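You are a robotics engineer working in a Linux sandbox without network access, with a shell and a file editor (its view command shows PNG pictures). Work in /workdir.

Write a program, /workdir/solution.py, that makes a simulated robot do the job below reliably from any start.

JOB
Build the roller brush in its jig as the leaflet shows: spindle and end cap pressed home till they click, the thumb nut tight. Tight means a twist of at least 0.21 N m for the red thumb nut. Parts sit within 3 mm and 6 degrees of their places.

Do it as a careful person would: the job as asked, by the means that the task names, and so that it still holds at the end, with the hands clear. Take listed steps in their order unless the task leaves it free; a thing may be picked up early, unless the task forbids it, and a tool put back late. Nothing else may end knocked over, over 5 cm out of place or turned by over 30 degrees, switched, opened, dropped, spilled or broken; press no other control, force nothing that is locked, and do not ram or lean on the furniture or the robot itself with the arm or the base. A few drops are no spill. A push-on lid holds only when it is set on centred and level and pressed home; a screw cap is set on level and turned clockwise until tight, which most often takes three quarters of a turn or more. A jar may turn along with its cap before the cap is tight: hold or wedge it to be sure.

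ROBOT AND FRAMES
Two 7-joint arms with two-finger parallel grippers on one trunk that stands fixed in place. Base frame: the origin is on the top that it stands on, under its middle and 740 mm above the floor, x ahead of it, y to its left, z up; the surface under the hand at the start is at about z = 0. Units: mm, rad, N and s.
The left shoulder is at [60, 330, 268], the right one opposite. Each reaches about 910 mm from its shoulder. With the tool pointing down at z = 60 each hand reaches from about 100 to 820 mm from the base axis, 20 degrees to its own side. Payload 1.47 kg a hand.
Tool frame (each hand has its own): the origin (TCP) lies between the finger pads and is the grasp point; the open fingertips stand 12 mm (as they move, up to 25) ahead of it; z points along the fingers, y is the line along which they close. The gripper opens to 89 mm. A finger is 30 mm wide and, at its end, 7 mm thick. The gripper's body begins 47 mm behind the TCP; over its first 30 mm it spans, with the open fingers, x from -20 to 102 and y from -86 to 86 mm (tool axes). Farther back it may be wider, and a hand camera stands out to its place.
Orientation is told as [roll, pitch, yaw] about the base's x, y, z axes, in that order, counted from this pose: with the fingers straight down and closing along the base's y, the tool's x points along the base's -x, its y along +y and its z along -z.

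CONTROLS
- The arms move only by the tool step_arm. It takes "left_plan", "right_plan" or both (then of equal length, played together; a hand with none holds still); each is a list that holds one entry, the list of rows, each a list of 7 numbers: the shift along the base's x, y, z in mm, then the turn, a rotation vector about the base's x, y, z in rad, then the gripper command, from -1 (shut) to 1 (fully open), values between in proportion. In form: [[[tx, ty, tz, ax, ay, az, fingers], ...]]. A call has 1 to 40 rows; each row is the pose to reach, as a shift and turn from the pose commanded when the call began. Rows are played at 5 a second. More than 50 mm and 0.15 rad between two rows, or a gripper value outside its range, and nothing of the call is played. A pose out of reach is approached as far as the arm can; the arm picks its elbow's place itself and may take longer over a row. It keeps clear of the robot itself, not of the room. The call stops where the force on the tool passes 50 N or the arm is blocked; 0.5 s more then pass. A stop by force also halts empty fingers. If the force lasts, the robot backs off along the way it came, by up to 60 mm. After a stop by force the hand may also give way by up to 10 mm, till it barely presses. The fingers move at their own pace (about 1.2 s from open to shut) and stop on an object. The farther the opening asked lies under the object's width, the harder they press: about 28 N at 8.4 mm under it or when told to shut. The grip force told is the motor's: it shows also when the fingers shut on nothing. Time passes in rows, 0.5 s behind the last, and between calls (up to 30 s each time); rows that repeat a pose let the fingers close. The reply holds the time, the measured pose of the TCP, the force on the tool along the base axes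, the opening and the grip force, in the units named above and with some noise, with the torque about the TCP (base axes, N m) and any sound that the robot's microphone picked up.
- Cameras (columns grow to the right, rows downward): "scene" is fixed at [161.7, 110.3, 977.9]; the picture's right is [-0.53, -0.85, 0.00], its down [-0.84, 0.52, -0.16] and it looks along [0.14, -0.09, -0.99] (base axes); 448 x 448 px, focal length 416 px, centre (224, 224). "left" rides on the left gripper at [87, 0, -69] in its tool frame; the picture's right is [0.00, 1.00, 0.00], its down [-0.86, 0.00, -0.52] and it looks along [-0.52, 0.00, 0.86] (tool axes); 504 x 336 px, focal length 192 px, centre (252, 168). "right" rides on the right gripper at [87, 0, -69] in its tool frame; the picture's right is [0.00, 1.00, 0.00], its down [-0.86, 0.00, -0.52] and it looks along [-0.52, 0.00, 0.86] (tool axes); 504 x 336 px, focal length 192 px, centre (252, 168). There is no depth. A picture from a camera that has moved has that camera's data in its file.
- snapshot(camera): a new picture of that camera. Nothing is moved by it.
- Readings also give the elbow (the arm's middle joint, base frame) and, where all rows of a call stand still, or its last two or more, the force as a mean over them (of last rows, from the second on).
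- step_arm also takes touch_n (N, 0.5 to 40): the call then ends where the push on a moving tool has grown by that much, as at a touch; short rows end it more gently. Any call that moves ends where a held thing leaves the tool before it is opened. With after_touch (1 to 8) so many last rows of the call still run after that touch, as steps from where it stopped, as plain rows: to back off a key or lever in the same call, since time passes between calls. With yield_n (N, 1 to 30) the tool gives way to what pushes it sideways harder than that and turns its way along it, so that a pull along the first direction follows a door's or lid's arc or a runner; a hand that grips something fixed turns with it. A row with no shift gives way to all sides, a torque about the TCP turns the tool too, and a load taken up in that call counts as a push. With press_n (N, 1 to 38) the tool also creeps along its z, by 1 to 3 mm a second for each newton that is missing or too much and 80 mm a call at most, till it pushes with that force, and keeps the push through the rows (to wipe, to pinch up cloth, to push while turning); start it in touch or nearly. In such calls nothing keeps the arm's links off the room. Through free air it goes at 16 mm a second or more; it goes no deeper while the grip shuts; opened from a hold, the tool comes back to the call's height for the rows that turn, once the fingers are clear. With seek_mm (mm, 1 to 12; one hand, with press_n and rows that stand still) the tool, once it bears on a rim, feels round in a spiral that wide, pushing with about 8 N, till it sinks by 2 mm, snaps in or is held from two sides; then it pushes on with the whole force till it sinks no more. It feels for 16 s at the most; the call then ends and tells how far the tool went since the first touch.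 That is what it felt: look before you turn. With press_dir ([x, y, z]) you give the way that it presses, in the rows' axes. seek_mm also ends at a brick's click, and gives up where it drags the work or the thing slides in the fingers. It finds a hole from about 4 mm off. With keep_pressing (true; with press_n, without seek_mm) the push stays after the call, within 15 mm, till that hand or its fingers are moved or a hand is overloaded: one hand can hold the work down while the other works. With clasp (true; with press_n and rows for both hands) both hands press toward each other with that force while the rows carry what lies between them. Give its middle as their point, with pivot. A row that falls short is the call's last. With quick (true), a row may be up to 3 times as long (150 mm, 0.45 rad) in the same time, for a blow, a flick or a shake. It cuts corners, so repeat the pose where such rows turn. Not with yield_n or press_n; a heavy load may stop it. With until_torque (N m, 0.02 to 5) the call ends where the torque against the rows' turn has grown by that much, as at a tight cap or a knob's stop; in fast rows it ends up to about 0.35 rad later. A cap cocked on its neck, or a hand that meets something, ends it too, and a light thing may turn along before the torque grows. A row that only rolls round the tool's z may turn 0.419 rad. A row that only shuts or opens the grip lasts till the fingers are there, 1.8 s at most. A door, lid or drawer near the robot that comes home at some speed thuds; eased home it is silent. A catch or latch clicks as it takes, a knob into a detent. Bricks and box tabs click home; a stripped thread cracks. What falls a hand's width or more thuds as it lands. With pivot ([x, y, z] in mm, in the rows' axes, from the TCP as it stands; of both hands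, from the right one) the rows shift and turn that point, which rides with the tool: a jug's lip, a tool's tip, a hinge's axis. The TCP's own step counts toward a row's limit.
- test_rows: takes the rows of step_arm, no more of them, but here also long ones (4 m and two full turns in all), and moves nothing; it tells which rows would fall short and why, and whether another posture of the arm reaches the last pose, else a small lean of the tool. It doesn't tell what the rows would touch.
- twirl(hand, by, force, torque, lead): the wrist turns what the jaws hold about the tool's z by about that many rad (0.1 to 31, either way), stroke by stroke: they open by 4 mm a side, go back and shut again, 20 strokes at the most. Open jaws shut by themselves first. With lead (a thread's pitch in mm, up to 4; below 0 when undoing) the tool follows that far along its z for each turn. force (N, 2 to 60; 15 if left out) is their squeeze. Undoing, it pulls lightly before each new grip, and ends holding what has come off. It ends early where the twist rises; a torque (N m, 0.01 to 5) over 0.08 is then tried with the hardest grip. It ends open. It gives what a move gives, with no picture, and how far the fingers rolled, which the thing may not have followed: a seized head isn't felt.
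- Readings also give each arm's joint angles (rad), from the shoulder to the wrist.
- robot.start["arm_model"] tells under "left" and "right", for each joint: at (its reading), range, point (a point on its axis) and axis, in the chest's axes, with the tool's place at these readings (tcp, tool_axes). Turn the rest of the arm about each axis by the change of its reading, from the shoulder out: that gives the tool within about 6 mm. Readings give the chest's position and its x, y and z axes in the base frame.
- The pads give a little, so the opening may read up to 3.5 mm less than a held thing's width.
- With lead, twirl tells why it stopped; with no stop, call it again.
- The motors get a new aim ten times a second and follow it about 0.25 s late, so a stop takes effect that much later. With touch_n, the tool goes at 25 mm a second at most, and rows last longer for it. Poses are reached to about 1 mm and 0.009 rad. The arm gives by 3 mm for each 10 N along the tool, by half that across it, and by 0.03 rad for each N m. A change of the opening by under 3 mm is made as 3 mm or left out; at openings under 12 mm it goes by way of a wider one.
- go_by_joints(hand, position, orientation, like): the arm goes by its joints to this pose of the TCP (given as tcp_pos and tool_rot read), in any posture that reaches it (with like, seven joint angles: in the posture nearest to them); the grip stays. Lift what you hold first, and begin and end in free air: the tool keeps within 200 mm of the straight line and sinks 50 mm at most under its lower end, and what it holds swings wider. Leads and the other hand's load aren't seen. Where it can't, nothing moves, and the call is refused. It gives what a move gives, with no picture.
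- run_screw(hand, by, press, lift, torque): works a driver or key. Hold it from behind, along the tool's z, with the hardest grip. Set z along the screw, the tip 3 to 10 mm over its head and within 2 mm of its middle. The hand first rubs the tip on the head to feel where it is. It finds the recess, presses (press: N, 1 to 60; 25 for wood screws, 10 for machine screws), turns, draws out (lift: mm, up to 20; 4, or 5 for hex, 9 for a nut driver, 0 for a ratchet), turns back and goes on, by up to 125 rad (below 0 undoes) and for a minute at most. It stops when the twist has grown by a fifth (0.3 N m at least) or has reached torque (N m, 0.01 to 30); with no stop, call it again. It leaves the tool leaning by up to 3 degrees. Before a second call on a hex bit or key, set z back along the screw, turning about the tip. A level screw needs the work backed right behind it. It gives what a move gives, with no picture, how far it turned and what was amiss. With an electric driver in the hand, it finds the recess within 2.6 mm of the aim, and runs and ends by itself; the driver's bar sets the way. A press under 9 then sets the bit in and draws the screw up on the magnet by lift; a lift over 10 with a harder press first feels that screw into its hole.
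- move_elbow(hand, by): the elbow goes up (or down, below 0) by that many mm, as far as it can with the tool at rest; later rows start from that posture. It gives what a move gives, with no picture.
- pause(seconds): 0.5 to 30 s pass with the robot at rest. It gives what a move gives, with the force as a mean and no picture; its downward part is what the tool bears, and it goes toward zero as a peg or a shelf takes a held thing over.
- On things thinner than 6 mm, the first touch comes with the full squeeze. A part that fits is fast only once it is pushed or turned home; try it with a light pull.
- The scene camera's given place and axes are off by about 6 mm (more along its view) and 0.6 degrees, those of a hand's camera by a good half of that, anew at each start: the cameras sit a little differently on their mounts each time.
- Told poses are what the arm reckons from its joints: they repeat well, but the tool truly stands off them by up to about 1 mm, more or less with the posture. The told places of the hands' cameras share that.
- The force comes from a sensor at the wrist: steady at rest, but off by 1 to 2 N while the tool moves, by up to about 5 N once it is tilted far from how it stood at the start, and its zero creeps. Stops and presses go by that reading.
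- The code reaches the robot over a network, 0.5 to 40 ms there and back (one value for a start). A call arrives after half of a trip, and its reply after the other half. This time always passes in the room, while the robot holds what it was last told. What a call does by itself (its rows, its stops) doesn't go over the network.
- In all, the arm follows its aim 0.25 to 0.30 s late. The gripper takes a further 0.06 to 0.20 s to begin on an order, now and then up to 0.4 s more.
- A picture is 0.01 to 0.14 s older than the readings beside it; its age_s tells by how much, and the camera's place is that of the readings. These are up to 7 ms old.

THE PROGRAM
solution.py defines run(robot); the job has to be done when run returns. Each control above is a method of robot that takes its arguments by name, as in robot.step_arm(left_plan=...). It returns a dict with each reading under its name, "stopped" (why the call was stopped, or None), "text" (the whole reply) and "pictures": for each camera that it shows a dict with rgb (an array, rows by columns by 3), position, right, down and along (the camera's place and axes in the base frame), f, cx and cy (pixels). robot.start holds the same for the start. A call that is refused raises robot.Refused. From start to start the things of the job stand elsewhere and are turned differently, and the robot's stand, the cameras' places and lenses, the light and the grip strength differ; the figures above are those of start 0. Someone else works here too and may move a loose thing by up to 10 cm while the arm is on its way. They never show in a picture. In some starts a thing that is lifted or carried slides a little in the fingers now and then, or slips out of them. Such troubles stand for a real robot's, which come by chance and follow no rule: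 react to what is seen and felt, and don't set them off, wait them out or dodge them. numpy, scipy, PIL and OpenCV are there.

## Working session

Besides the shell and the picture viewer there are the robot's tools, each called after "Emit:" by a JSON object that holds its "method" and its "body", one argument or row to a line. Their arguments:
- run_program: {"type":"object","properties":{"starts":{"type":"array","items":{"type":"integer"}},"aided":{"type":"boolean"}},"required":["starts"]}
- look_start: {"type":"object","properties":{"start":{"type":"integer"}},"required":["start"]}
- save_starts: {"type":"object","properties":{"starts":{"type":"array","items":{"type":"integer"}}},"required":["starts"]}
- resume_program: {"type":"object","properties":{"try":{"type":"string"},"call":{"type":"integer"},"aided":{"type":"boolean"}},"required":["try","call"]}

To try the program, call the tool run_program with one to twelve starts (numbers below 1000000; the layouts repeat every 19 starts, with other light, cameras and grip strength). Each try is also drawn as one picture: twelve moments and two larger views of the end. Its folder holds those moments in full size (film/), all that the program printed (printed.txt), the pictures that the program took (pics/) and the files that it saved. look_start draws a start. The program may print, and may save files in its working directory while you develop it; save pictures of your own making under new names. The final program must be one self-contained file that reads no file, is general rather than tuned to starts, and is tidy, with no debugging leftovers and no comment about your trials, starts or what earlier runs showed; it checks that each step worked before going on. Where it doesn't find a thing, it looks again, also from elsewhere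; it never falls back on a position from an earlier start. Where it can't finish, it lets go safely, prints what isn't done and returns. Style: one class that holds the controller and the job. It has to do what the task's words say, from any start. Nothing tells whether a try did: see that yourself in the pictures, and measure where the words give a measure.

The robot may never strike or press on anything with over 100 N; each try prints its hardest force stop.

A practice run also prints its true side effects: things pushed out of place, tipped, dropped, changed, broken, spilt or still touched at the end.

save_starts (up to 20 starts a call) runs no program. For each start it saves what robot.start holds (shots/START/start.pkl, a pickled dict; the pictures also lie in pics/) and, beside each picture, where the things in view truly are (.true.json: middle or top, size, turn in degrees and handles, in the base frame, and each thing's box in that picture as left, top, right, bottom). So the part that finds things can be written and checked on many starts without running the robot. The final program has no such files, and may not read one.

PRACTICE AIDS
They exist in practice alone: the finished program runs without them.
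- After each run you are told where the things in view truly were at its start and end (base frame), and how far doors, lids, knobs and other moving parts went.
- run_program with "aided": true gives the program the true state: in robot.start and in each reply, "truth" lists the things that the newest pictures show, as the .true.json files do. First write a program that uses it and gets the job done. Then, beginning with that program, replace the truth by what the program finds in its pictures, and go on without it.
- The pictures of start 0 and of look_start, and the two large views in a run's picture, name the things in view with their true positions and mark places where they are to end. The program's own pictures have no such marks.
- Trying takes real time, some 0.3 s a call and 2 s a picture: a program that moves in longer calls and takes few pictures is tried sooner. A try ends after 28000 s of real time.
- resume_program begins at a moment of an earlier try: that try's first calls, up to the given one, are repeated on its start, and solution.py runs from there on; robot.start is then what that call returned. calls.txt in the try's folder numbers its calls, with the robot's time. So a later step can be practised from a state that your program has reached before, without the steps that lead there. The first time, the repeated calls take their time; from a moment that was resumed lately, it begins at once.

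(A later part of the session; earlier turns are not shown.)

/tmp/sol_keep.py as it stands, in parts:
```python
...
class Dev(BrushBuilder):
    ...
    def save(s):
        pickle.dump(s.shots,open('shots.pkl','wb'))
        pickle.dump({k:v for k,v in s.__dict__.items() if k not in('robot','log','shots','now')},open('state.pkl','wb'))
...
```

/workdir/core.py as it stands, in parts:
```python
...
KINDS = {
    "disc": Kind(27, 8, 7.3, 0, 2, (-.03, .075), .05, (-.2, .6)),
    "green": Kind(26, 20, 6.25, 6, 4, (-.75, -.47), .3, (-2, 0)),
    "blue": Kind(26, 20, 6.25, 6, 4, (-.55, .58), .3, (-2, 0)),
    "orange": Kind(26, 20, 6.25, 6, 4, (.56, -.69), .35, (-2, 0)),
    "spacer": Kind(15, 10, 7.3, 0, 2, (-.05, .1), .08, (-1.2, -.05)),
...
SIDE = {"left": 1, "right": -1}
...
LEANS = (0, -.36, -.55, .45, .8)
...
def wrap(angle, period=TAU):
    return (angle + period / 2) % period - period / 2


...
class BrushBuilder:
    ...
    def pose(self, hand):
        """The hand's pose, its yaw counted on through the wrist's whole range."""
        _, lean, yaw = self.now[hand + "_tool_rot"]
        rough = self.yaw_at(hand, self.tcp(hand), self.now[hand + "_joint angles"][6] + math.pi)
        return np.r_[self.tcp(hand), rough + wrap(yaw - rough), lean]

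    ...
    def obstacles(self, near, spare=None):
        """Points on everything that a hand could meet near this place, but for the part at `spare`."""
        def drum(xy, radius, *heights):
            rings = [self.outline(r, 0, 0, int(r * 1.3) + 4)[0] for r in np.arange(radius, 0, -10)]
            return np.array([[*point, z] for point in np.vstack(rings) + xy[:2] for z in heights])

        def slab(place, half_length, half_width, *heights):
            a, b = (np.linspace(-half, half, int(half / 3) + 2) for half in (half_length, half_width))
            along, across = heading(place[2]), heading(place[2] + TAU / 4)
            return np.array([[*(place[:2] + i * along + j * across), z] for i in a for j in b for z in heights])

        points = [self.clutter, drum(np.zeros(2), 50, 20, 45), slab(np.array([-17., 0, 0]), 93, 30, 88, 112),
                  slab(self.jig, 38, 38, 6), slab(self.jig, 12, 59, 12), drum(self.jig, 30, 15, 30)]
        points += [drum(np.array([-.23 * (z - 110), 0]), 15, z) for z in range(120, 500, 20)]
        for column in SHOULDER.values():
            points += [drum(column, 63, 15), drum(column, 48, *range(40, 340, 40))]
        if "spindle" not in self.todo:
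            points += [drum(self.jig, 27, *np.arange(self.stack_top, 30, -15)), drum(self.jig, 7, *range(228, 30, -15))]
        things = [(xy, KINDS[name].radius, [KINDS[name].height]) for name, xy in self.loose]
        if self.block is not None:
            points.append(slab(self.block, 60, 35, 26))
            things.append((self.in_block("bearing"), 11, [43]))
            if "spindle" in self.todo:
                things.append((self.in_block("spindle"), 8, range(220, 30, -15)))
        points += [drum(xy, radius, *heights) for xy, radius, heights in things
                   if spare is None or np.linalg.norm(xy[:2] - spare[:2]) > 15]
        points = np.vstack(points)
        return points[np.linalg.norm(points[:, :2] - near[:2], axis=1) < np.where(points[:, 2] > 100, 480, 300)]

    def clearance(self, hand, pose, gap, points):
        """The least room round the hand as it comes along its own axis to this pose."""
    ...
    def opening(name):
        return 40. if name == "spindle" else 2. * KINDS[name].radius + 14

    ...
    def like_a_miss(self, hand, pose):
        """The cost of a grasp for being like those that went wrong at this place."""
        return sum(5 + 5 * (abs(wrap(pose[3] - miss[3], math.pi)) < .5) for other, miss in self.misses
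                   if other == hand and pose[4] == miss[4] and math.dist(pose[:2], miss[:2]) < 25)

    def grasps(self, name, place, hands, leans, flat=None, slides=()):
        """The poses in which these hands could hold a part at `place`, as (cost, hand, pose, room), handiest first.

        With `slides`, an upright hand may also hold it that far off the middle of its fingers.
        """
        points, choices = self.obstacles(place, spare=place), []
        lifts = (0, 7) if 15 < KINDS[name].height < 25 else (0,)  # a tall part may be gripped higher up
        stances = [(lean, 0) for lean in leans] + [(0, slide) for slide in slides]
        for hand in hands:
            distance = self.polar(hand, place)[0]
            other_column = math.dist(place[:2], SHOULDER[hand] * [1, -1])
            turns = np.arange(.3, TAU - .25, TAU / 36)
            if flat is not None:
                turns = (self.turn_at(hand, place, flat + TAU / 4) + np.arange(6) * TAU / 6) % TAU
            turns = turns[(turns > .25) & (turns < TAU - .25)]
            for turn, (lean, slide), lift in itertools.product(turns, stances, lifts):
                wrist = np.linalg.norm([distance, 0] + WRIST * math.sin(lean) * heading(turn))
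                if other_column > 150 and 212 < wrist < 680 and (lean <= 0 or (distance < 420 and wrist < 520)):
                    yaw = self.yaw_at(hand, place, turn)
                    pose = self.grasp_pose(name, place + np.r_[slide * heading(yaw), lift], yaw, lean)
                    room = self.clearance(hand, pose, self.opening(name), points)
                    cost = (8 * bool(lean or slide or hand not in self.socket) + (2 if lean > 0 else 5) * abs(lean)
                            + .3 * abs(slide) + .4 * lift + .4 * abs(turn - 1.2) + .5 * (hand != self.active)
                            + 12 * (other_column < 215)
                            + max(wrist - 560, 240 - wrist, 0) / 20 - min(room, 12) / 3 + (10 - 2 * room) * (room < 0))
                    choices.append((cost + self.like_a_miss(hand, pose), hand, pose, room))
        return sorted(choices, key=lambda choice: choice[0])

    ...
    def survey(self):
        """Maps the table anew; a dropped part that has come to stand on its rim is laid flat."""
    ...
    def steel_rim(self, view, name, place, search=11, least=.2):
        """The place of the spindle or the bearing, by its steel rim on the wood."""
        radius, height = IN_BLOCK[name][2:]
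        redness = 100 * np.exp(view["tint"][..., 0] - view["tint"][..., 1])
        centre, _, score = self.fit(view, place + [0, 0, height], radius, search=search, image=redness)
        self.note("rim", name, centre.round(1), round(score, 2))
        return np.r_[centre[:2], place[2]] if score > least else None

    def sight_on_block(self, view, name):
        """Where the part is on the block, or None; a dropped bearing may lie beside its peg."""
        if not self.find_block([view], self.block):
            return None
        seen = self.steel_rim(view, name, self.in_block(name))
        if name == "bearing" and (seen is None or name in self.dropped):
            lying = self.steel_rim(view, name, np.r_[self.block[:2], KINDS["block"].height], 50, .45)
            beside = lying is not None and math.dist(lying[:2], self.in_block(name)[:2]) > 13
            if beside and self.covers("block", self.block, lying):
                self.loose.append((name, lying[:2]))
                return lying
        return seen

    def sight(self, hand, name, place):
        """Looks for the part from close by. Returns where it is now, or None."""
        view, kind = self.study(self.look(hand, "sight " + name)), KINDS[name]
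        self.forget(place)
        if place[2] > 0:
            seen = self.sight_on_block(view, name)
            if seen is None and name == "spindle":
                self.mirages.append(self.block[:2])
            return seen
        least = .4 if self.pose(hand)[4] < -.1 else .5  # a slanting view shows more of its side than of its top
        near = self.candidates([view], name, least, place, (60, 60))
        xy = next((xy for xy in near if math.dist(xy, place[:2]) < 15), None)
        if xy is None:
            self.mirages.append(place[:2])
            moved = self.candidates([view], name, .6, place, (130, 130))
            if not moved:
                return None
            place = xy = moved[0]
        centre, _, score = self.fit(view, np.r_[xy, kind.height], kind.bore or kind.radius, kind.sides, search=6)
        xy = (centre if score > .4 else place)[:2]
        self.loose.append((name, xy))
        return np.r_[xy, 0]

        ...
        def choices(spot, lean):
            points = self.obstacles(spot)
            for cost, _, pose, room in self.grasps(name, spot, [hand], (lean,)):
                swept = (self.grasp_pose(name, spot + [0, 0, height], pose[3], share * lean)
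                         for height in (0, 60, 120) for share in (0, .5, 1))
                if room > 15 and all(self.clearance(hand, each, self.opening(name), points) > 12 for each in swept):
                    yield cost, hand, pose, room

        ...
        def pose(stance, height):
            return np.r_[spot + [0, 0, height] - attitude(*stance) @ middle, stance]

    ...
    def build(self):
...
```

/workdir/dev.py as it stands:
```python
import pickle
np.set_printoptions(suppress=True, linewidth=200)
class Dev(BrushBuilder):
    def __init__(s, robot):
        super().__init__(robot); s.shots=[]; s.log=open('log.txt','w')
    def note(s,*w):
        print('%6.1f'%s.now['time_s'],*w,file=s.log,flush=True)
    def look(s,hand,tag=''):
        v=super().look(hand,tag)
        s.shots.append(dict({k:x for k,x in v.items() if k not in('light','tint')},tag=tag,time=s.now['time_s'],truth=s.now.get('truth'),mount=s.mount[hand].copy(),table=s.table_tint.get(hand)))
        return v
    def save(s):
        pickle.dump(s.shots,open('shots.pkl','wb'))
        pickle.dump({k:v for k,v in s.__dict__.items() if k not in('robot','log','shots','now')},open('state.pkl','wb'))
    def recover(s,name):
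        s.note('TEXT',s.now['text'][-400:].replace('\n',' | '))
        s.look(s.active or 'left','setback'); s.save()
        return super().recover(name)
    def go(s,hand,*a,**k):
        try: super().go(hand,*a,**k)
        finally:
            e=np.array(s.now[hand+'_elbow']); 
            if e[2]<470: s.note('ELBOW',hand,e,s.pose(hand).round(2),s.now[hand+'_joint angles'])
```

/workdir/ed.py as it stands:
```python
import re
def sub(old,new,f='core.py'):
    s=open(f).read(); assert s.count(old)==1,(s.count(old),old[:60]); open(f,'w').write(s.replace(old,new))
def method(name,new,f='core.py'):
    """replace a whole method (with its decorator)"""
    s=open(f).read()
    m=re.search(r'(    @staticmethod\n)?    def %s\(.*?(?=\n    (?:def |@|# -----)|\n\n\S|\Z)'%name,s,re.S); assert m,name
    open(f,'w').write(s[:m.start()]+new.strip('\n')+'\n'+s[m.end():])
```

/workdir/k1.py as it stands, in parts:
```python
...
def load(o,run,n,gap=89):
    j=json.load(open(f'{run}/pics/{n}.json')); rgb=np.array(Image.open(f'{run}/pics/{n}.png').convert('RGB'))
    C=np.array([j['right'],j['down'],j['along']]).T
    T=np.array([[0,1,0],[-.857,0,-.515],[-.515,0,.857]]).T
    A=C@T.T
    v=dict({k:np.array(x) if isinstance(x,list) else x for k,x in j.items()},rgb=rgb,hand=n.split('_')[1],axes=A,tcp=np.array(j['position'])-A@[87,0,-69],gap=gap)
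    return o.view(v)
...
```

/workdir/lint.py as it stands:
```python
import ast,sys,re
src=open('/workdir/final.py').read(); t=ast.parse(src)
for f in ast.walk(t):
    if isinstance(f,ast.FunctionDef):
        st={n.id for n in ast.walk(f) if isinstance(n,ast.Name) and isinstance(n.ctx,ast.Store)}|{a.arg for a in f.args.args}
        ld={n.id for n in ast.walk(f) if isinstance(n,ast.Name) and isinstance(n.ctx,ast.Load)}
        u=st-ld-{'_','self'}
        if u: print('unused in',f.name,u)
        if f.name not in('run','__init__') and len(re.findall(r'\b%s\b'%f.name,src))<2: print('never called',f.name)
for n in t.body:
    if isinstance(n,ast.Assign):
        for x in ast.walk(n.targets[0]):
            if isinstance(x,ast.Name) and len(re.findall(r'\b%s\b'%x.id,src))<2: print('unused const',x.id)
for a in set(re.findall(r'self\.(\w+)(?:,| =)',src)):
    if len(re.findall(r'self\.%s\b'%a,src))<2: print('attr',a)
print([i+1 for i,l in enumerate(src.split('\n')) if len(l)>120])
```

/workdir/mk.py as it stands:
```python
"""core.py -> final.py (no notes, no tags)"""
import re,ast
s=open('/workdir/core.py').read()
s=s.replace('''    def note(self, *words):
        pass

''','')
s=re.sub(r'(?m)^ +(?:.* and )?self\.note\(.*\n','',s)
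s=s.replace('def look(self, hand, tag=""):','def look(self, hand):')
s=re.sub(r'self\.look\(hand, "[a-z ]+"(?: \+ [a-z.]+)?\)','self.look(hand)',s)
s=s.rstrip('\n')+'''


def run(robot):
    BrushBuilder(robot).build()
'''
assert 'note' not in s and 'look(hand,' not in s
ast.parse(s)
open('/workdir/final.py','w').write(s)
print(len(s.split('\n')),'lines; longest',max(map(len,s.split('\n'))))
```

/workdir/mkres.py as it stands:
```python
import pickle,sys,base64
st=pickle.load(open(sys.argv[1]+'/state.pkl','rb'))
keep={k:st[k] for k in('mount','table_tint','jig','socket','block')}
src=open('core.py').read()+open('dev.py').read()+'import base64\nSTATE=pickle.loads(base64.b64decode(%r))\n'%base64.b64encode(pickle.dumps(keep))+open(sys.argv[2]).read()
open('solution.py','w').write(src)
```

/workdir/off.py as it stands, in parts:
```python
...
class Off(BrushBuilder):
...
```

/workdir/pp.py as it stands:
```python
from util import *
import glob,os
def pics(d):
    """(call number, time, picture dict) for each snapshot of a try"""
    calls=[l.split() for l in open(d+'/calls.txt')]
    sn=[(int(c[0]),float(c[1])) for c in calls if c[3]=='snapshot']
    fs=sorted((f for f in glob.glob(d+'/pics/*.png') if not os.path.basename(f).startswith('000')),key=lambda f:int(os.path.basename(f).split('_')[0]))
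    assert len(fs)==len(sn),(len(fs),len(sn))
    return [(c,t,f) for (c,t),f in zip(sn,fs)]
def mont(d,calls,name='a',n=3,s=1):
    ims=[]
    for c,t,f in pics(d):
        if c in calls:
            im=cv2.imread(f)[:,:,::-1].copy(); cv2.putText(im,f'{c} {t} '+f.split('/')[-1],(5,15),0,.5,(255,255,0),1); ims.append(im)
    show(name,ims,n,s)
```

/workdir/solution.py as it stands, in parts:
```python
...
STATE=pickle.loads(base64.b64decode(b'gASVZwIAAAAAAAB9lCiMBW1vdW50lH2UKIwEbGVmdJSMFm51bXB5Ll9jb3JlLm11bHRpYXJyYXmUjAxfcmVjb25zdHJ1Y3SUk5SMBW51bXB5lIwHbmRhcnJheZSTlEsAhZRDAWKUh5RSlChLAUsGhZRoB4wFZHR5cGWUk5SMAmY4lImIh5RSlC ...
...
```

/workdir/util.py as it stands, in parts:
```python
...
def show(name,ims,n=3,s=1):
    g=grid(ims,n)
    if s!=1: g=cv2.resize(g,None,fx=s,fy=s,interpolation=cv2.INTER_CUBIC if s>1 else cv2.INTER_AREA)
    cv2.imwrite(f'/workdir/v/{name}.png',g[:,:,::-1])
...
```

```bash
cd /workdir && awk '$1>885' runs/066_start204/log.txt | grep -v " fit \|spots\|ELBOW\| aim \| down \|test \|twirl\|stopped" | cut -c1-170 | head -90
```

```text
 888.4 gripped bearing 21.1 [ 0.43  0.26 25.7 ] [360.2  107.7   61.7    0.53  -0.  ]
 893.5 released bearing [374.8  91.1  61. ] []
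 894.6 plan left [155.   -75.    27.92   0.01   0.  ] turn 1.3 room 16.7 cost -3.9
 910.0 gripped nut 27.7 [ 0.52 -0.76 27.7 ] [153.5  -73.1   27.7    0.01   0.  ]
 916.0 inspect nut 0.0 27.7
 922.0 lowered nut [360.1 310.3 219. ] 188 [ 0.2  0.  -0.1]
 926.5 plan left [418.5  486.84  28.83   2.61   1.02] turn 2.2 room 21.1 cost 6.4
 926.5 plan left [430.16 480.18  32.09   4.    -0.55] turn 3.6 room 17.3 cost 7.7
 926.5 turn over at [430. 480.   0.] [430.16 480.18  32.09   4.    -0.55] [418.5  486.84  28.83   2.61   1.02]
 950.1 released nut [429.8 480.2  28.5] []
 955.3 tilt grip 27.1 [ 0.68 -0.    0.11 -0.    0.  ] [ 4.1  0.  26.3]
 972.1 tilted 27.1 [ 0.22 -0.56 -0.13 -0.   -0.  ] [ 0.6  0.3 -0.1]
 973.2 released nut [409.1 492.1  26.6] []
 979.2 tilt grip 27.1 [ 0.17  0.13 -0.92 -0.    0.  ] [-6.3  0.  12.4]
 994.3 tilted 27.1 [-0.24 -0.22  0.27  0.    0.  ] [0.6 0.2 0. ]
 995.5 released nut [423.5 483.3  27. ] []
 999.6 elbow aside left 150 [429.9 479.9 291.2   2.6   0. ]
1001.1 elbow raised 38 [50.0, 285.0, 562.0] [429.8 479.8 290.7   2.6   0. ]
1001.1 SETBACK the nut lay upside down
1001.1 TEXT  1 | right_tcp_pos: [329.7, -500.0, 340.4] | right_tool_rot: [0.004, -0.002, -1.199] | right_ft_force: [0.1, 0.0, 0.5] | right_torque: [-0.01, 0.01, 0.01] | r
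1031.2 map [352.          80.           4.53785606] [('nut', [420.0, 480.0]), ('cap', [292.0, 450.0])]
1052.0 plan left [420.   480.    27.92   1.57   0.  ] turn 1.2 room 24.5 cost -3.5
1066.0 gripped nut 27.1 [-0.47 -0.39 27.6 ] [418.5  480.6   27.6    1.57   0.  ]
1070.7 inspect nut -0.25 27.1
1076.0 lowered nut [359.8 309.6 198.3] 188 [ 0.7 -0.4  0.6]
1155.3 elbow aside left 185 [359.   309.3  289.5    0.93   0.  ]
1156.7 elbow raised 62 [-59.2, 400.1, 532.0] [358.9  309.   290.3    0.93   0.  ]
1247.3 elbow aside left 151 [359.   309.8  290.4    1.75   0.  ]
1248.5 elbow raised 72 [-54.9, 410.0, 531.1] [359.   309.6  289.7    1.75   0.  ]
1270.0 elbow aside left 136 [360.2  309.6  289.9    0.94   0.  ]
1271.4 elbow raised 25 [-64.0, 363.1, 537.2] [360.   309.8  289.5    0.94   0.  ]
1290.7 shows nut 191 1.0
1290.7 plan left [358.08 114.47  61.99   0.55   0.  ] turn 1.2 room 11.0 cost -3.7
1299.4 rim bearing [360.  105.5  43. ] 0.07
1299.4 rim bearing [372.1  96.8  33. ] 0.49
1299.4 plan left [372.06  96.83  51.99   2.28   0.  ] turn 2.9 room 1.0 cost 0.4
1310.8 rim bearing [356.1 113.6  43. ] 0.06
1310.8 rim bearing [371.7  97.3  33. ] 0.32
1335.0 map [348.          80.           4.53785606] [('cap', [292.0, 450.0]), ('bearing', [-60.0, -222.0])]
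1335.0 plan right [ -55.29 -216.69   29.17    0.89    0.8 ] turn 1.5 room 17.4 cost 5.7
1365.7 elbow aside left 133 [244.8  549.9  339.8    1.     0.45]
1367.0 elbow raised 51 [6.9, 345.0, 561.0] [245.4  549.8  340.1    1.     0.45]
1388.7 map [352.          80.           4.53785606] [('cap', [292.0, 450.0])]
1403.4 elbow aside right 140 [ 329.9 -500.   340.2   -1.2    0. ]
1404.7 elbow raised 37 [-47.0, -306.2, 545.0] [ 330.5 -499.3  340.2   -1.2    0. ]
1404.7 plan left [358.08 114.47  61.99   0.55   0.  ] turn 1.2 room 11.0 cost 1.8
1414.8 rim bearing [359.8 104.9  43. ] 0.07
1414.8 rim bearing [372.   96.6  33. ] 0.47
1419.7 plan right [372.01  96.59  51.99  -0.93   0.  ] turn 1.9 room 1.0 cost 8.4
1430.6 rim bearing [369.9 100.9  43. ] 0.57
1430.6 rim bearing [372.4  96.9  33. ] 0.56
1434.9 gripped bearing 21.4 [ 0.8   0.15 27.3 ] [372.7   96.1   53.3   -0.93   0.  ]
1434.9 plan right [430.   100.    25.99  -0.31   0.  ] turn 1.2 room 16.8 cost 4.4
1434.9 aside [430. 100.   0.]
1450.7 released bearing [429.8 100.3  25.4] []
1457.8 plan left [430.   100.    25.99   0.09   0.  ] turn 0.6 room 15.3 cost -3.3
1473.8 gripped bearing 21.4 [-0.21 -0.43 26.3 ] [427.9  100.6   26.3    0.09   0.  ]
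1480.2 inspect bearing 0.25 21.4
1483.2 lowered bearing [359.5 309.6 202.6] 200 [-0.3 -0.7  0.9]
1484.3 released bearing [359.4 309.4 228.9] []
1485.7 shows bearing 203 1.0
1485.7 plan left [292.5  450.    28.76   1.47   0.  ] turn 1.0 room 29.1 cost -3.9
1499.4 gripped cap 31.4 [ 0.24 -0.19 29.2 ] [292.1  449.    29.2    1.47   0.  ]
1503.8 inspect cap -0.75 31.4
1509.8 lowered cap [359.6 310.3 220. ] 202 [ 0.2 -0.6  0.5]
1509.8 plan left [339.27 429.47  29.74   0.8    1.02] turn 0.5 room 16.4 cost 6.3
1509.8 plan left [330.01 420.15  32.95   4.64  -0.55] turn 4.3 room 18.0 cost 8.0
1509.8 turn over at [330. 420.   0.] [330.01 420.15  32.95   4.64  -0.55] [339.27 429.47  29.74   0.8    1.02]
1528.0 released cap [330.  420.4  29. ] []
1533.1 tilt grip 31.4 [-0.13  0.41 -0.35  0.    0.  ] [ 3.9  0.  22.2]
1552.5 tilted 31.4 [ 0.15  0.03 -0.54 -0.01 -0.  ] [ 0.1 -1.2  0.4]
1553.5 released cap [344.8 435.4  26.4] []
1559.4 tilt grip 31.4 [ 0.27  0.41 -0.26 -0.   -0.  ] [-2.8  0.  10.3]
1575.3 tilted 31.4 [ 0.32 -0.39 -0.14  0.   -0.  ] [ 0.1 -1.   0. ]
1576.4 released cap [335.3 424.7  26.5] []
1580.9 SETBACK the cap lay upside down
1580.9 TEXT 0.004, -1.194] | right_ft_force: [-0.1, -0.6, 0.3] | right_torque: [0.08, -0.02, 0.0] | right_grip_width: 35.6 | right_grasp_force: 0.0 | right_joint angles: 
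1607.7 map [352.          80.           4.53785606] [('cap', [335.0, 422.0])]
1621.7 plan left [335.   422.5   28.76   1.15   0.  ] turn 0.8 room 17.5 cost -3.3
1634.8 gripped cap 31.7 [ 0.18 -0.26 29.2 ] [333.4  422.6   29.2    1.15   0.  ]
1639.0 inspect cap -0.5 31.7
1641.7 lowered cap [359.7 308.6 206.3] 202 [-0.6 -0.3  0.6]
1642.9 released cap [359.8 309.9 235.4] []
1650.8 press 8 [ 0.  -0.1] [360.6 309.6 249.1] [-0.7  0.1  8.7] False
1652.1 press 14 [-0.6  0.2] [360.6 309.9 249. ] [-1.1 -0.6 14. ] False
1653.5 press 20 [-0.7 -0.2] [360.7 309.7 249.2] [-4.3  0.9 19.6] False
1654.9 press 25 [-1.2  0.2] [360.4 309.8 248.1] [-3.7 -0.3 24.7] True
1657.2 unloaded [359.5 309.9 248.4] [1.7 0.2 3.6] True
1658.3 shows cap 205 0.99
```

```bash
cd /workdir && cat > n4.py <<'EOF'
from ed import *
sub('def sight_on_block(self, view, name):','def sight_on_block(self, view, name, place):')
sub('''            lying = self.steel_rim(view, name, np.r_[self.block[:2], KINDS["block"].height], 50, .45)
''','''            top = KINDS["block"].height
            lying = self.steel_rim(view, name, np.r_[self.block[:2], top], 50, .25 if place[2] == top else .45)
''')
sub('self.sight_on_block(view, name)','self.sight_on_block(view, name, place)')
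EOF
python3 n4.py; python3 mk.py; python3 lint.py; sed -n 345,375p runs/056_start202/calls.txt | cut -c1-150; cat runs/056_start202/printed.txt
```

```text
1290 lines; longest 120
[]
345 710.0 s snapshot
346 713.5 s step_arm
347 713.5 s test_rows
348 717.4 s step_arm
349 717.5 s snapshot
350 718.5 s step_arm
351 720.3 s step_arm
352 721.6 s step_arm
353 722.8 s step_arm
354 725.7 s step_arm
355 726.9 s step_arm
356 726.9 s test_rows
357 727.6 s step_arm
358 727.7 s test_rows
359 731.9 s step_arm
360 734.3 s go_by_joints
361 738.0 s step_arm
362 738.0 s snapshot
363 739.6 s step_arm
364 743.8 s step_arm
365 745.3 s step_arm
366 745.4 s snapshot
367 747.7 s step_arm
368 747.8 s snapshot
369 750.5 s step_arm
370 750.6 s snapshot
371 753.3 s step_arm
372 753.4 s snapshot
373 756.0 s step_arm
374 758.5 s step_arm
375 760.9 s step_arm
Setback: the bearing slipped out of the fingers.
Setback: the right arm stopped: stopped in row 31 (right hand): the force on the tool passed its limit at 50 N (the readings are from after the stop); the commanded pose is now the measured one.
Setback: the bearing isn't where it was seen.
Setback: the bearing isn't where it was seen.
Setback: the bearing isn't where it was seen.
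Setback: the bearing isn't where it was seen.
Not done. Still to be fitted: bearing, cap.
```

```bash
cd /workdir && cat > q8.py <<'EOF'
def run(robot):
    b=Dev(robot); b.__dict__.update(STATE); b.todo=['bearing','cap']; b.stack_top=203
    b.dropped.add('bearing')
    try:
        b.survey(); b.build()
    finally: b.save()
EOF
python3 mkres.py runs/058_start202 q8.py
```

```text
(no output)
```

Emit:
{"method": "resume_program", "body": {
  "try": "056_start202",
  "call": 360
}}

```text
start 202: the program ran to its end; ended at 1086 s after 230 calls; force stops 0; side effects: none; picture: runs/067_start202/film.png
truly, at the start (base frame, mm): guard disc middle [520.0, 240.0, 4.0], turned -173.0 degrees; green bristle ring middle [442.0, 132.0, 10.0], turned -48.0 degrees; brush spacer middle [288.0, -205.0, 5.0], turned -36.0 degrees; blue bristle ring middle [296.0, 56.0, 10.0], turned 4.0 degrees; brush spacer middle [146.0, -268.0, 5.0], turned -175.0 degrees; orange fin ring middle [246.0, 195.0, 10.0], turned 170.0 degrees; brush spacer middle [163.0, -17.0, 5.0], turned -148.0 degrees; blue bristle ring middle [251.0, -38.0, 10.0], turned 105.0 degrees; brush spacer middle [347.0, -232.0, 5.0], turned -65.0 degrees; green bristle ring middle [479.0, -65.0, 10.0], turned -1.0 degrees; guard disc middle [470.0, 33.0, 4.0], turned 59.0 degrees; ball bearing middle [470.0, -155.0, 40.0], turned -90.0 degrees; brush spindle middle [470.0, -215.0, 112.0], turned -90.0 degrees; red thumb nut middle [195.0, -194.0, 6.0], turned 26.0 degrees; black end cap middle [187.0, 52.0, 10.0], turned 99.0 degrees; dip tube middle [408.0, -350.0, 71.0], turned -90.0 degrees
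truly, at the end (base frame, mm): guard disc middle [360.0, 10.0, 187.0], turned -175.0 degrees; green bristle ring middle [360.0, 10.0, 173.0], turned -32.0 degrees; brush spacer middle [360.0, 10.0, 98.0], turned -29.0 degrees; blue bristle ring middle [360.0, 10.0, 83.0], turned 29.0 degrees; brush spacer middle [360.0, 10.0, 158.0], turned -148.0 degrees; orange fin ring middle [360.0, 10.0, 113.0], turned 149.0 degrees; brush spacer middle [360.0, 10.0, 68.0], turned 168.0 degrees; blue bristle ring middle [360.0, 10.0, 143.0], turned 88.0 degrees; brush spacer middle [360.0, 11.0, 128.0], turned -63.0 degrees; green bristle ring middle [360.0, 10.0, 53.0], turned -31.0 degrees; guard disc middle [360.0, 10.0, 39.0], turned 60.0 degrees; ball bearing middle [483.0, -117.0, 4.0], turned -113.0 degrees; brush spindle middle [360.0, 10.0, 114.0], turned -91.0 degrees; red thumb nut middle [360.0, 10.0, 197.0], turned -12.0 degrees; black end cap middle [187.0, 52.0, 10.0], turned 99.0 degrees; dip tube middle [408.0, -350.0, 71.0], turned -90.0 degrees
Setback: the right hand didn't get down to the bearing.
Setback: the left hand didn't get down to the bearing.
Setback: the right hand didn't get down to the bearing.
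Setback: the left hand didn't get down to the bearing.
Setback: the right hand didn't get down to the bearing.
Setback: the right hand didn't get down to the bearing.
Not done. Still to be fitted: bearing, cap.
```

```bash
cd /workdir && grep -v " fit \|ELBOW\| aim \| down \|TEXT" runs/067_start202/log.txt | cut -c1-230 | grep -v "spots [gbodcsn][rliapu]" | head -50; python3 - <<'EOF'
from pp import *
P=pics('runs/067_start202')
import pickle
S=pickle.load(open('runs/067_start202/shots.pkl','rb'))
print([(i,s['tag'],s['time']) for i,s in enumerate(S) if s['tag']!='survey'])
ims=[s['rgb'] for s in S if s['tag']!='survey'][:4]
show('a',ims,2,1.5)
EOF
```

```text
 756.9 map [ 472.         -192.            4.71238898] [('cap', [188.0, 52.0])]
 756.9 plan right [ 472.   -157.     61.99    0.1     0.  ] turn 0.3 room 3.4 cost -0.8
 770.5 rim bearing [ 471.1 -157.9   43. ] 0.04
 770.5 rim bearing [ 510.8 -150.8   33. ] 0.09
 776.9 elbow aside left 139 [245.1  550.   339.8    1.     0.45]
 778.1 elbow raised 71 [-7.1, 359.2, 557.0] [245.5  549.9  339.9    1.     0.45]
 795.8 spots bearing [(0.7, [482.0, -118.0]), (0.56, [562.0, 75.0]), (0.56, [565.0, 128.0])]
 795.8 map [ 472.         -192.            4.71238898] [('cap', [185.0, 50.0]), ('bearing', [482.0, -118.0])]
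 795.8 plan right [ 482.5  -117.5    25.99   -1.58    0.  ] turn 2.0 room -4.0 cost 19.6
 812.7 spots bearing [(0.85, [482.0, -118.0])]
 814.8 stopped stopped in row 1 (right hand): the force on the tool changed by as much as was asked; the commanded  [ 482.7 -116.6   52.9] [-1.5, 1.4, 2.2] [-0.24, -0.21, -0.01]
 847.0 spots bearing [(0.81, [482.0, -120.0]), (0.6, [575.0, 172.0])]
 847.0 map [ 472.         -192.            4.71238898] [('cap', [188.0, 52.0]), ('bearing', [482.0, -120.0])]
 856.1 plan left [ 482.5  -120.     25.99    1.58    0.  ] turn 2.4 room -3.1 cost 21.2
 869.8 spots bearing [(0.64, [482.0, -112.0])]
 872.1 stopped stopped in row 1 (left hand): the force on the tool changed by as much as was asked; the commanded p [ 483.7 -116.8   52.2] [0.4, 0.7, 1.4] [0.02, 0.05, -0.02]
 904.9 spots bearing [(0.82, [482.0, -120.0]), (0.55, [248.0, 462.0])]
 904.9 map [ 472.         -188.            4.71238898] [('cap', [188.0, 52.0]), ('bearing', [482.0, -120.0])]
 904.9 plan right [ 482.5  -120.     25.99   -0.89    0.  ] turn 1.3 room -7.7 cost 33.0
 920.1 spots bearing [(0.86, [482.0, -118.0])]
 922.2 stopped stopped in row 1 (right hand): the force on the tool changed by as much as was asked; the commanded  [ 482.  -115.4   52.5] [-1.8, 1.2, 1.9] [-0.2, -0.22, -0.01]
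 952.2 spots bearing [(0.76, [480.0, -120.0]), (0.69, [560.0, 30.0]), (0.57, [562.0, 80.0]), (0.56, [565.0, 102.0]), (0.56, [568.0, 165.0])]
 952.2 map [ 472.         -192.            4.71238898] [('cap', [188.0, 52.0]), ('bearing', [480.0, -120.0])]
 961.6 plan left [ 480.   -120.     25.99    1.57    0.  ] turn 2.4 room -4.1 cost 33.2
 974.7 spots bearing [(0.62, [482.0, -112.0])]
 977.6 stopped stopped in row 1 (left hand): the force on the tool changed by as much as was asked; the commanded p [ 482.4 -117.5   52.1] [0.3, -0.3, 0.3] [0.06, 0.04, -0.01]
1007.9 spots bearing [(0.79, [482.0, -120.0])]
1007.9 map [ 472.         -192.            4.71238898] [('cap', [188.0, 52.0]), ('bearing', [482.0, -120.0])]
1007.9 plan right [ 482.5  -120.     25.99   -1.58    0.  ] turn 2.0 room -3.3 cost 33.1
1024.4 spots bearing [(0.84, [482.0, -118.0])]
1026.6 stopped stopped in row 1 (right hand): the force on the tool changed by as much as was asked; the commanded  [ 483.6 -115.6   52.7] [-1.3, 1.8, 3.2] [-0.24, -0.18, -0.02]
1058.3 spots bearing [(0.79, [482.0, -120.0]), (0.58, [572.0, 168.0])]
1058.3 map [ 472.         -192.            4.71238898] [('cap', [188.0, 52.0]), ('bearing', [482.0, -120.0])]
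1058.3 plan right [ 482.49 -120.92   29.67   -1.58   -0.36] turn 2.0 room -6.2 cost 34.5
1074.7 spots bearing [(0.79, [482.0, -118.0])]
1077.2 stopped stopped in row 1 (right hand): the force on the tool changed by as much as was asked; the commanded  [ 482.8 -110.7   47.1] [-1.8, 1.4, 2.9] [-0.11, -0.24, 0.1]Traceback (most recent call last):
  File "<stdin>", line 2, in <module>
  File "/workdir/pp.py", line 8, in pics
    assert len(fs)==len(sn),(len(fs),len(sn))
           ^^^^^^^^^^^^^^^^
AssertionError: (68, 133)
```

View /workdir/v/a.png

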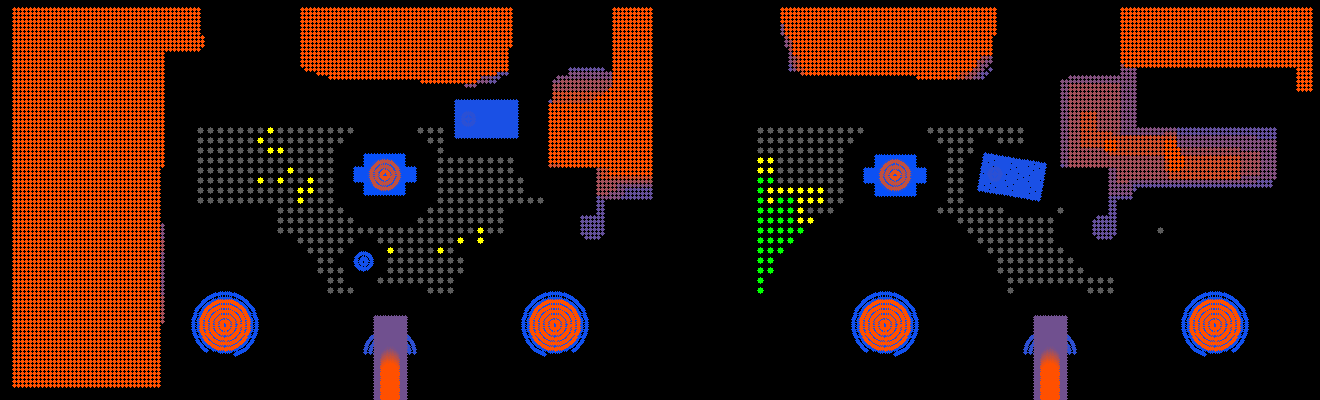

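```bash
cd /workdir && python3 - <<'EOF'
from pp import *
import pickle
S=pickle.load(open('runs/067_start202/shots.pkl','rb'))
print([(i,s['tag'],s['time']) for i,s in enumerate(S) if s['tag']!='survey'])
ims=[s['rgb'] for s in S if s['tag']!='survey'][1:5]
show('a',ims,2,1.3)
EOF
```

```text
[(8, 'sight bearing', 770.5), (17, 'sight bearing', 812.7), (18, 'setback', 816.6), (27, 'sight bearing', 869.8), (28, 'setback', 873.1), (37, 'sight bearing', 920.1), (38, 'setback', 923.4), (47, 'sight bearing', 974.7), (48, 'setback', 978.6), (57, 'sight bearing', 1024.4), (58, 'setback', 1027.5), (67, 'sight bearing', 1074.7)]
```

View /workdir/v/a.png

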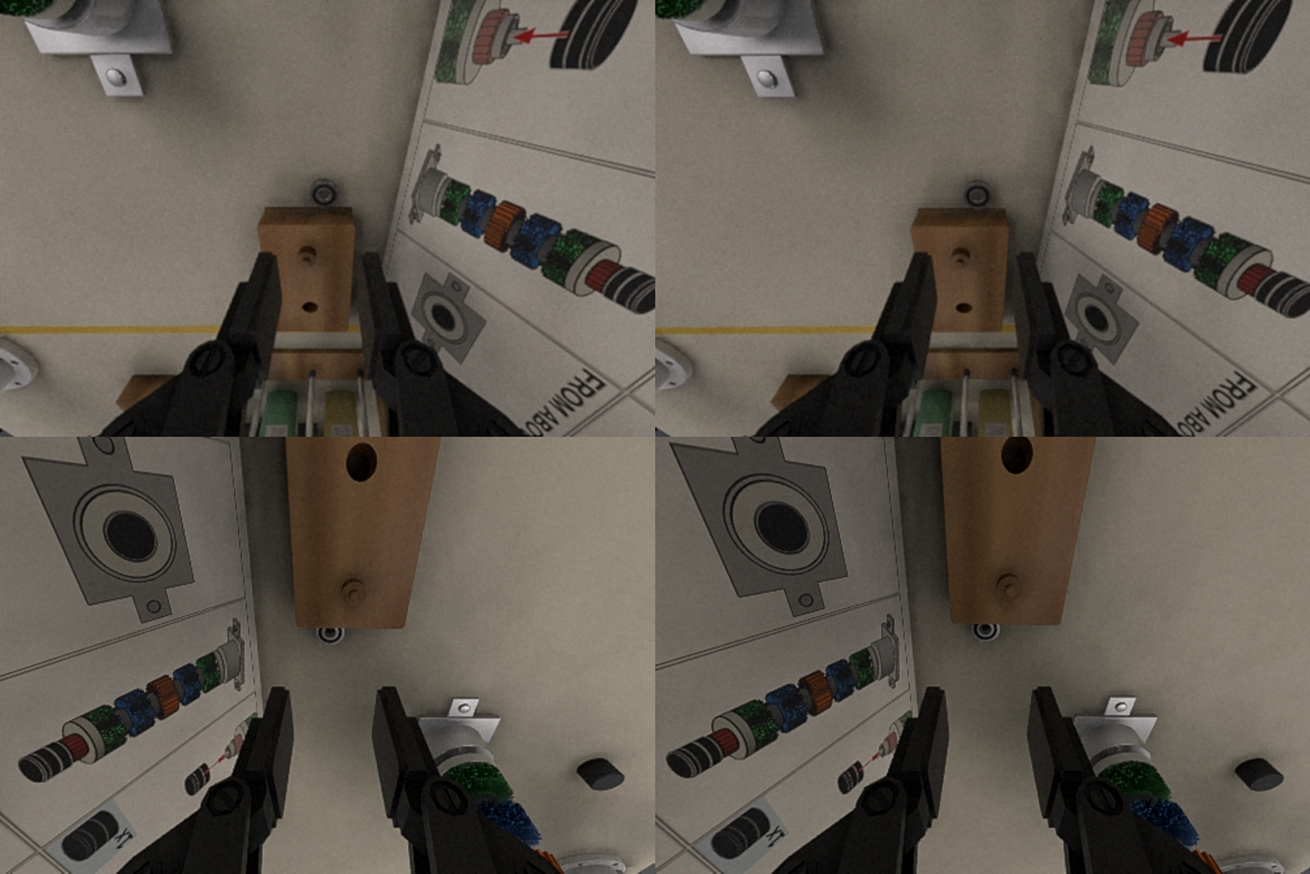

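```bash
cd /workdir && cat off.py | head -30; cat > q9.py <<'EOF'
from off import *
s=pickle.load(open('runs/067_start202/state.pkl','rb'))
b=Off(); b.__dict__.update(s); b.quiet=True; b.misses=[]; b.active='right'
place=np.array([482.5,-117.5,0]); pts=b.obstacles(place,spare=place)
for miss in range(3):
  C=b.grasps('bearing',place,SIDE,LEANS,slides=(-8,8))
  for c,h,p,r in C[:6]:
    print(round(c,1),h,p.round(2),round(r,1),[round(b.clearance(h,p,36,q),1) for q in (pts[pts[:,2]<50],pts[pts[:,2]>=50])])
  b.misses.append(C[0][1:3]); print()
EOF
python3 q9.py
```

```text
"""offline helpers"""
from util import *
import types,sys
exec(open('/workdir/core.py').read())
np.set_printoptions(suppress=True, linewidth=200)
class Off(BrushBuilder):
    def __init__(s,quiet=False):
        super().__init__(types.SimpleNamespace(start={})); s.quiet=quiet
    def note(s,*w):
        if not s.quiet: print(*w)
    def view(s,v):
        colour=np.log(cv2.GaussianBlur(v['rgb'].astype(np.float32),(0,0),1.)+6)
        return dict(v,light=colour.mean(2),tint=colour[...,[0,2]]-colour[...,[1]])
    def old(s,sh):
        h=sh['cam']; return s.view(dict(sh['pic'],hand=h,tcp=np.array(sh['state'][h+'_tcp_pos']),axes=attitude(*sh['state'][h+'_tool_rot'][::-1]),gap=89))
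NAMES={'guard disc':'disc','green bristle ring':'green','blue bristle ring':'blue','orange fin ring':'orange','brush spacer':'spacer','red thumb nut':'nut','black end cap':'cap','ball bearing':'bearing','brush spindle':'spindle'}
23.4 right [ 482.5  -117.5    25.99   -1.75    0.  ] -5.5 [np.float64(-4.1), np.float64(-5.5)]
24.6 right [ 482.5  -117.5    25.99   -4.9     0.  ] -5.5 [np.float64(-4.1), np.float64(-5.5)]
25.1 right [ 482.5  -117.5    25.99   -1.4     0.  ] -6.4 [np.float64(-4.4), np.float64(-6.4)]
25.3 right [ 482.5  -117.5    25.99   -1.58    0.  ] -6.4 [np.float64(-0.7), np.float64(-6.4)]
25.6 right [ 482.5  -117.5    25.99   -1.93    0.  ] -6.5 [np.float64(-6.4), np.float64(-6.5)]
26.4 right [ 482.5  -117.5    25.99   -4.55    0.  ] -6.4 [np.float64(-4.4), np.float64(-6.4)]

26.6 left [ 482.5  -117.5    25.99    1.41    0.  ] -5.6 [np.float64(-3.8), np.float64(-5.6)]
27.5 left [ 482.5  -117.5    25.99    1.75    0.  ] -5.9 [np.float64(-4.6), np.float64(-5.9)]
27.9 left [ 482.5  -117.5    25.99    4.55    0.  ] -5.6 [np.float64(-3.8), np.float64(-5.6)]
28.7 left [ 482.5  -117.5    25.99    4.9     0.  ] -5.9 [np.float64(-4.6), np.float64(-5.9)]
28.9 left [ 482.5  -117.5    25.99    1.23    0.  ] -6.6 [np.float64(-6.6), np.float64(-6.3)]
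28.9 right [ 482.49 -118.42   29.67   -1.58   -0.36] -3.8 [np.float64(-3.8), np.float64(2.0)]

28.9 right [ 482.49 -118.42   29.67   -1.58   -0.36] -3.8 [np.float64(-3.8), np.float64(2.0)]
31.5 right [ 478.56 -110.54   25.99   -1.06    0.  ] -2.6 [np.float64(-2.6), np.float64(-2.5)]
31.8 right [ 482.5  -117.5    25.99   -0.88    0.  ] -7.2 [np.float64(-7.2), np.float64(-6.5)]
32.1 right [ 482.5  -117.23   30.14   -1.58   -0.55] -4.7 [np.float64(-4.7), np.float64(-1.7)]
33.0 right [ 482.5  -117.5    25.99   -1.06    0.  ] -7.6 [np.float64(-7.6), np.float64(-4.5)]
33.3 left [ 482.51 -118.42   29.67    4.72   -0.36] -4.8 [np.float64(-3.8), np.float64(-4.8)]
```

```bash
cd /workdir && cat > n5.py <<'EOF'
from ed import *
sub('''        points, choices = self.obstacles(place, spare=place), []
        lifts =''','''        points, choices = self.obstacles(place, spare=place), []
        low, tall = points[points[:, 2] < 50], points[points[:, 2] >= 50]
        lifts =''')
sub('''                    room = self.clearance(hand, pose, self.opening(name), points)
                    cost = (8 * bool(lean or slide or hand not in self.socket) + (2 if lean > 0 else 5) * abs(lean)
                            + .3 * abs(slide) + .4 * lift + .4 * abs(turn - 1.2) + .5 * (hand != self.active)
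                            + 12 * (other_column < 215)
                            + max(wrist - 560, 240 - wrist, 0) / 20 - min(room, 12) / 3 + (10 - 2 * room) * (room < 0))
                    choices.append((cost + self.like_a_miss(hand, pose), hand, pose, room))
''','''                    rooms = [self.clearance(hand, pose, self.opening(name), things) for things in (low, tall)]
                    cost = (8 * bool(lean or slide or hand not in self.socket) + (2 if lean > 0 else 5) * abs(lean)
                            + .3 * abs(slide) + .4 * lift + .4 * abs(turn - 1.2) + .5 * (hand != self.active)
                            + 12 * (other_column < 215) + max(wrist - 560, 240 - wrist, 0) / 20
                            - min(*rooms, 12) / 3 + sum(10 - 2 * room for room in rooms if room < 0))
                    choices.append((cost + self.like_a_miss(hand, pose), hand, pose, min(rooms)))
''')
sub('''        return sum(5 + 5 * (abs(wrap(pose[3] - miss[3], math.pi)) < .5) for other, miss in self.misses
                   if other == hand and pose[4] == miss[4] and math.dist(pose[:2], miss[:2]) < 25)
''','''        return sum(5 + 5 * (abs(wrap(pose[3] - miss[3], math.pi)) < .5 and math.dist(pose[:2], miss[:2]) < 6)
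                   for other, miss in self.misses
                   if other == hand and pose[4] == miss[4] and math.dist(pose[:2], miss[:2]) < 25)
''')
sub('slab(self.block, 60, 35, 26)','slab(self.block, 62, 37, 26)')
EOF
python3 n5.py; python3 mk.py; python3 lint.py; python3 q9.py;  python3 mkres.py runs/058_start202 q8.py
```

```text
1292 lines; longest 120
[]
30.0 right [ 482.57 -109.5    25.99   -1.58    0.  ] -4.0 [np.float64(5.3), np.float64(-4.0)]
31.0 left [ 482.42 -109.5    25.99    1.58    0.  ] -3.0 [np.float64(5.2), np.float64(-3.0)]
31.3 right [ 482.57 -109.5    25.99   -4.72    0.  ] -4.0 [np.float64(5.3), np.float64(-4.0)]
32.3 left [ 482.42 -109.5    25.99    4.72    0.  ] -3.0 [np.float64(5.2), np.float64(-3.0)]
33.1 right [ 481.18 -109.61   25.99   -1.4     0.  ] -5.3 [np.float64(1.2), np.float64(-5.3)]
33.2 right [ 482.49 -118.42   29.67   -1.58   -0.36] -5.6 [np.float64(-5.6), np.float64(2.0)]

31.0 left [ 482.42 -109.5    25.99    1.58    0.  ] -3.0 [np.float64(5.2), np.float64(-3.0)]
32.3 left [ 482.42 -109.5    25.99    4.72    0.  ] -3.0 [np.float64(5.2), np.float64(-3.0)]
33.2 right [ 482.49 -118.42   29.67   -1.58   -0.36] -5.6 [np.float64(-5.6), np.float64(2.0)]
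36.1 right [ 482.81 -118.36   29.67   -1.23   -0.36] -6.9 [np.float64(-6.9), np.float64(18.3)]
36.6 left [ 481.04 -109.64   25.99    1.75    0.  ] -5.3 [np.float64(0.8), np.float64(-5.3)]
37.0 left [ 483.81 -109.61   25.99    1.41    0.  ] -5.6 [np.float64(1.0), np.float64(-5.6)]

33.2 right [ 482.49 -118.42   29.67   -1.58   -0.36] -5.6 [np.float64(-5.6), np.float64(2.0)]
36.1 right [ 482.81 -118.36   29.67   -1.23   -0.36] -6.9 [np.float64(-6.9), np.float64(18.3)]
37.4 right [ 483.42 -117.51   29.67   -0.01   -0.36] -7.4 [np.float64(-7.4), np.float64(32.3)]
38.4 right [ 482.23 -117.5    30.14   -0.01   -0.55] -7.4 [np.float64(-7.4), np.float64(35.7)]
38.9 left [ 482.23 -117.5    30.14    0.01   -0.55] -7.5 [np.float64(-7.5), np.float64(3.4)]
39.1 right [ 482.65 -118.4    29.67   -1.4    -0.36] -8.2 [np.float64(-8.2), np.float64(13.1)]
```

Emit:
{"method": "resume_program", "body": {
  "try": "056_start202",
  "call": 360
}}

```text
start 202: the program ran to its end; ended at 921 s after 115 calls; force stops 0; side effects: none; picture: runs/068_start202/film.png
truly, at the start (base frame, mm): guard disc middle [520.0, 240.0, 4.0], turned -173.0 degrees; green bristle ring middle [442.0, 132.0, 10.0], turned -48.0 degrees; brush spacer middle [288.0, -205.0, 5.0], turned -36.0 degrees; blue bristle ring middle [296.0, 56.0, 10.0], turned 4.0 degrees; brush spacer middle [146.0, -268.0, 5.0], turned -175.0 degrees; orange fin ring middle [246.0, 195.0, 10.0], turned 170.0 degrees; brush spacer middle [163.0, -17.0, 5.0], turned -148.0 degrees; blue bristle ring middle [251.0, -38.0, 10.0], turned 105.0 degrees; brush spacer middle [347.0, -232.0, 5.0], turned -65.0 degrees; green bristle ring middle [479.0, -65.0, 10.0], turned -1.0 degrees; guard disc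 middle [470.0, 33.0, 4.0], turned 59.0 degrees; ball bearing middle [470.0, -155.0, 40.0], turned -90.0 degrees; brush spindle middle [470.0, -215.0, 112.0], turned -90.0 degrees; red thumb nut middle [195.0, -194.0, 6.0], turned 26.0 degrees; black end cap middle [187.0, 52.0, 10.0], turned 99.0 degrees; dip tube middle [408.0, -350.0, 71.0], turned -90.0 degrees
truly, at the end (base frame, mm): guard disc middle [360.0, 10.0, 187.0], turned -175.0 degrees; green bristle ring middle [360.0, 10.0, 173.0], turned -32.0 degrees; brush spacer middle [360.0, 10.0, 98.0], turned -29.0 degrees; blue bristle ring middle [360.0, 10.0, 83.0], turned 29.0 degrees; brush spacer middle [360.0, 10.0, 158.0], turned -148.0 degrees; orange fin ring middle [360.0, 10.0, 113.0], turned 149.0 degrees; brush spacer middle [360.0, 10.0, 68.0], turned 168.0 degrees; blue bristle ring middle [360.0, 10.0, 143.0], turned 88.0 degrees; brush spacer middle [360.0, 11.0, 128.0], turned -63.0 degrees; green bristle ring middle [360.0, 10.0, 53.0], turned -31.0 degrees; guard disc middle [360.0, 10.0, 39.0], turned 60.0 degrees; brush spindle middle [360.0, 10.0, 114.0], turned -91.0 degrees; red thumb nut middle [360.0, 10.0, 197.0], turned -12.0 degrees; black end cap middle [360.0, 10.0, 215.0], turned 99.0 degrees; dip tube middle [408.0, -350.0, 71.0], turned -90.0 degrees; blue bottle middle [340.0, -440.0, 61.0], turned -90.0 degrees
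The brush is built.
```

```bash
cd /workdir && python3 mk.py && python3 lint.py && cp final.py solution.py && cp final.py old/final_069.py && cp core.py old/core_069.py
```

```text
1292 lines; longest 120
[]
```

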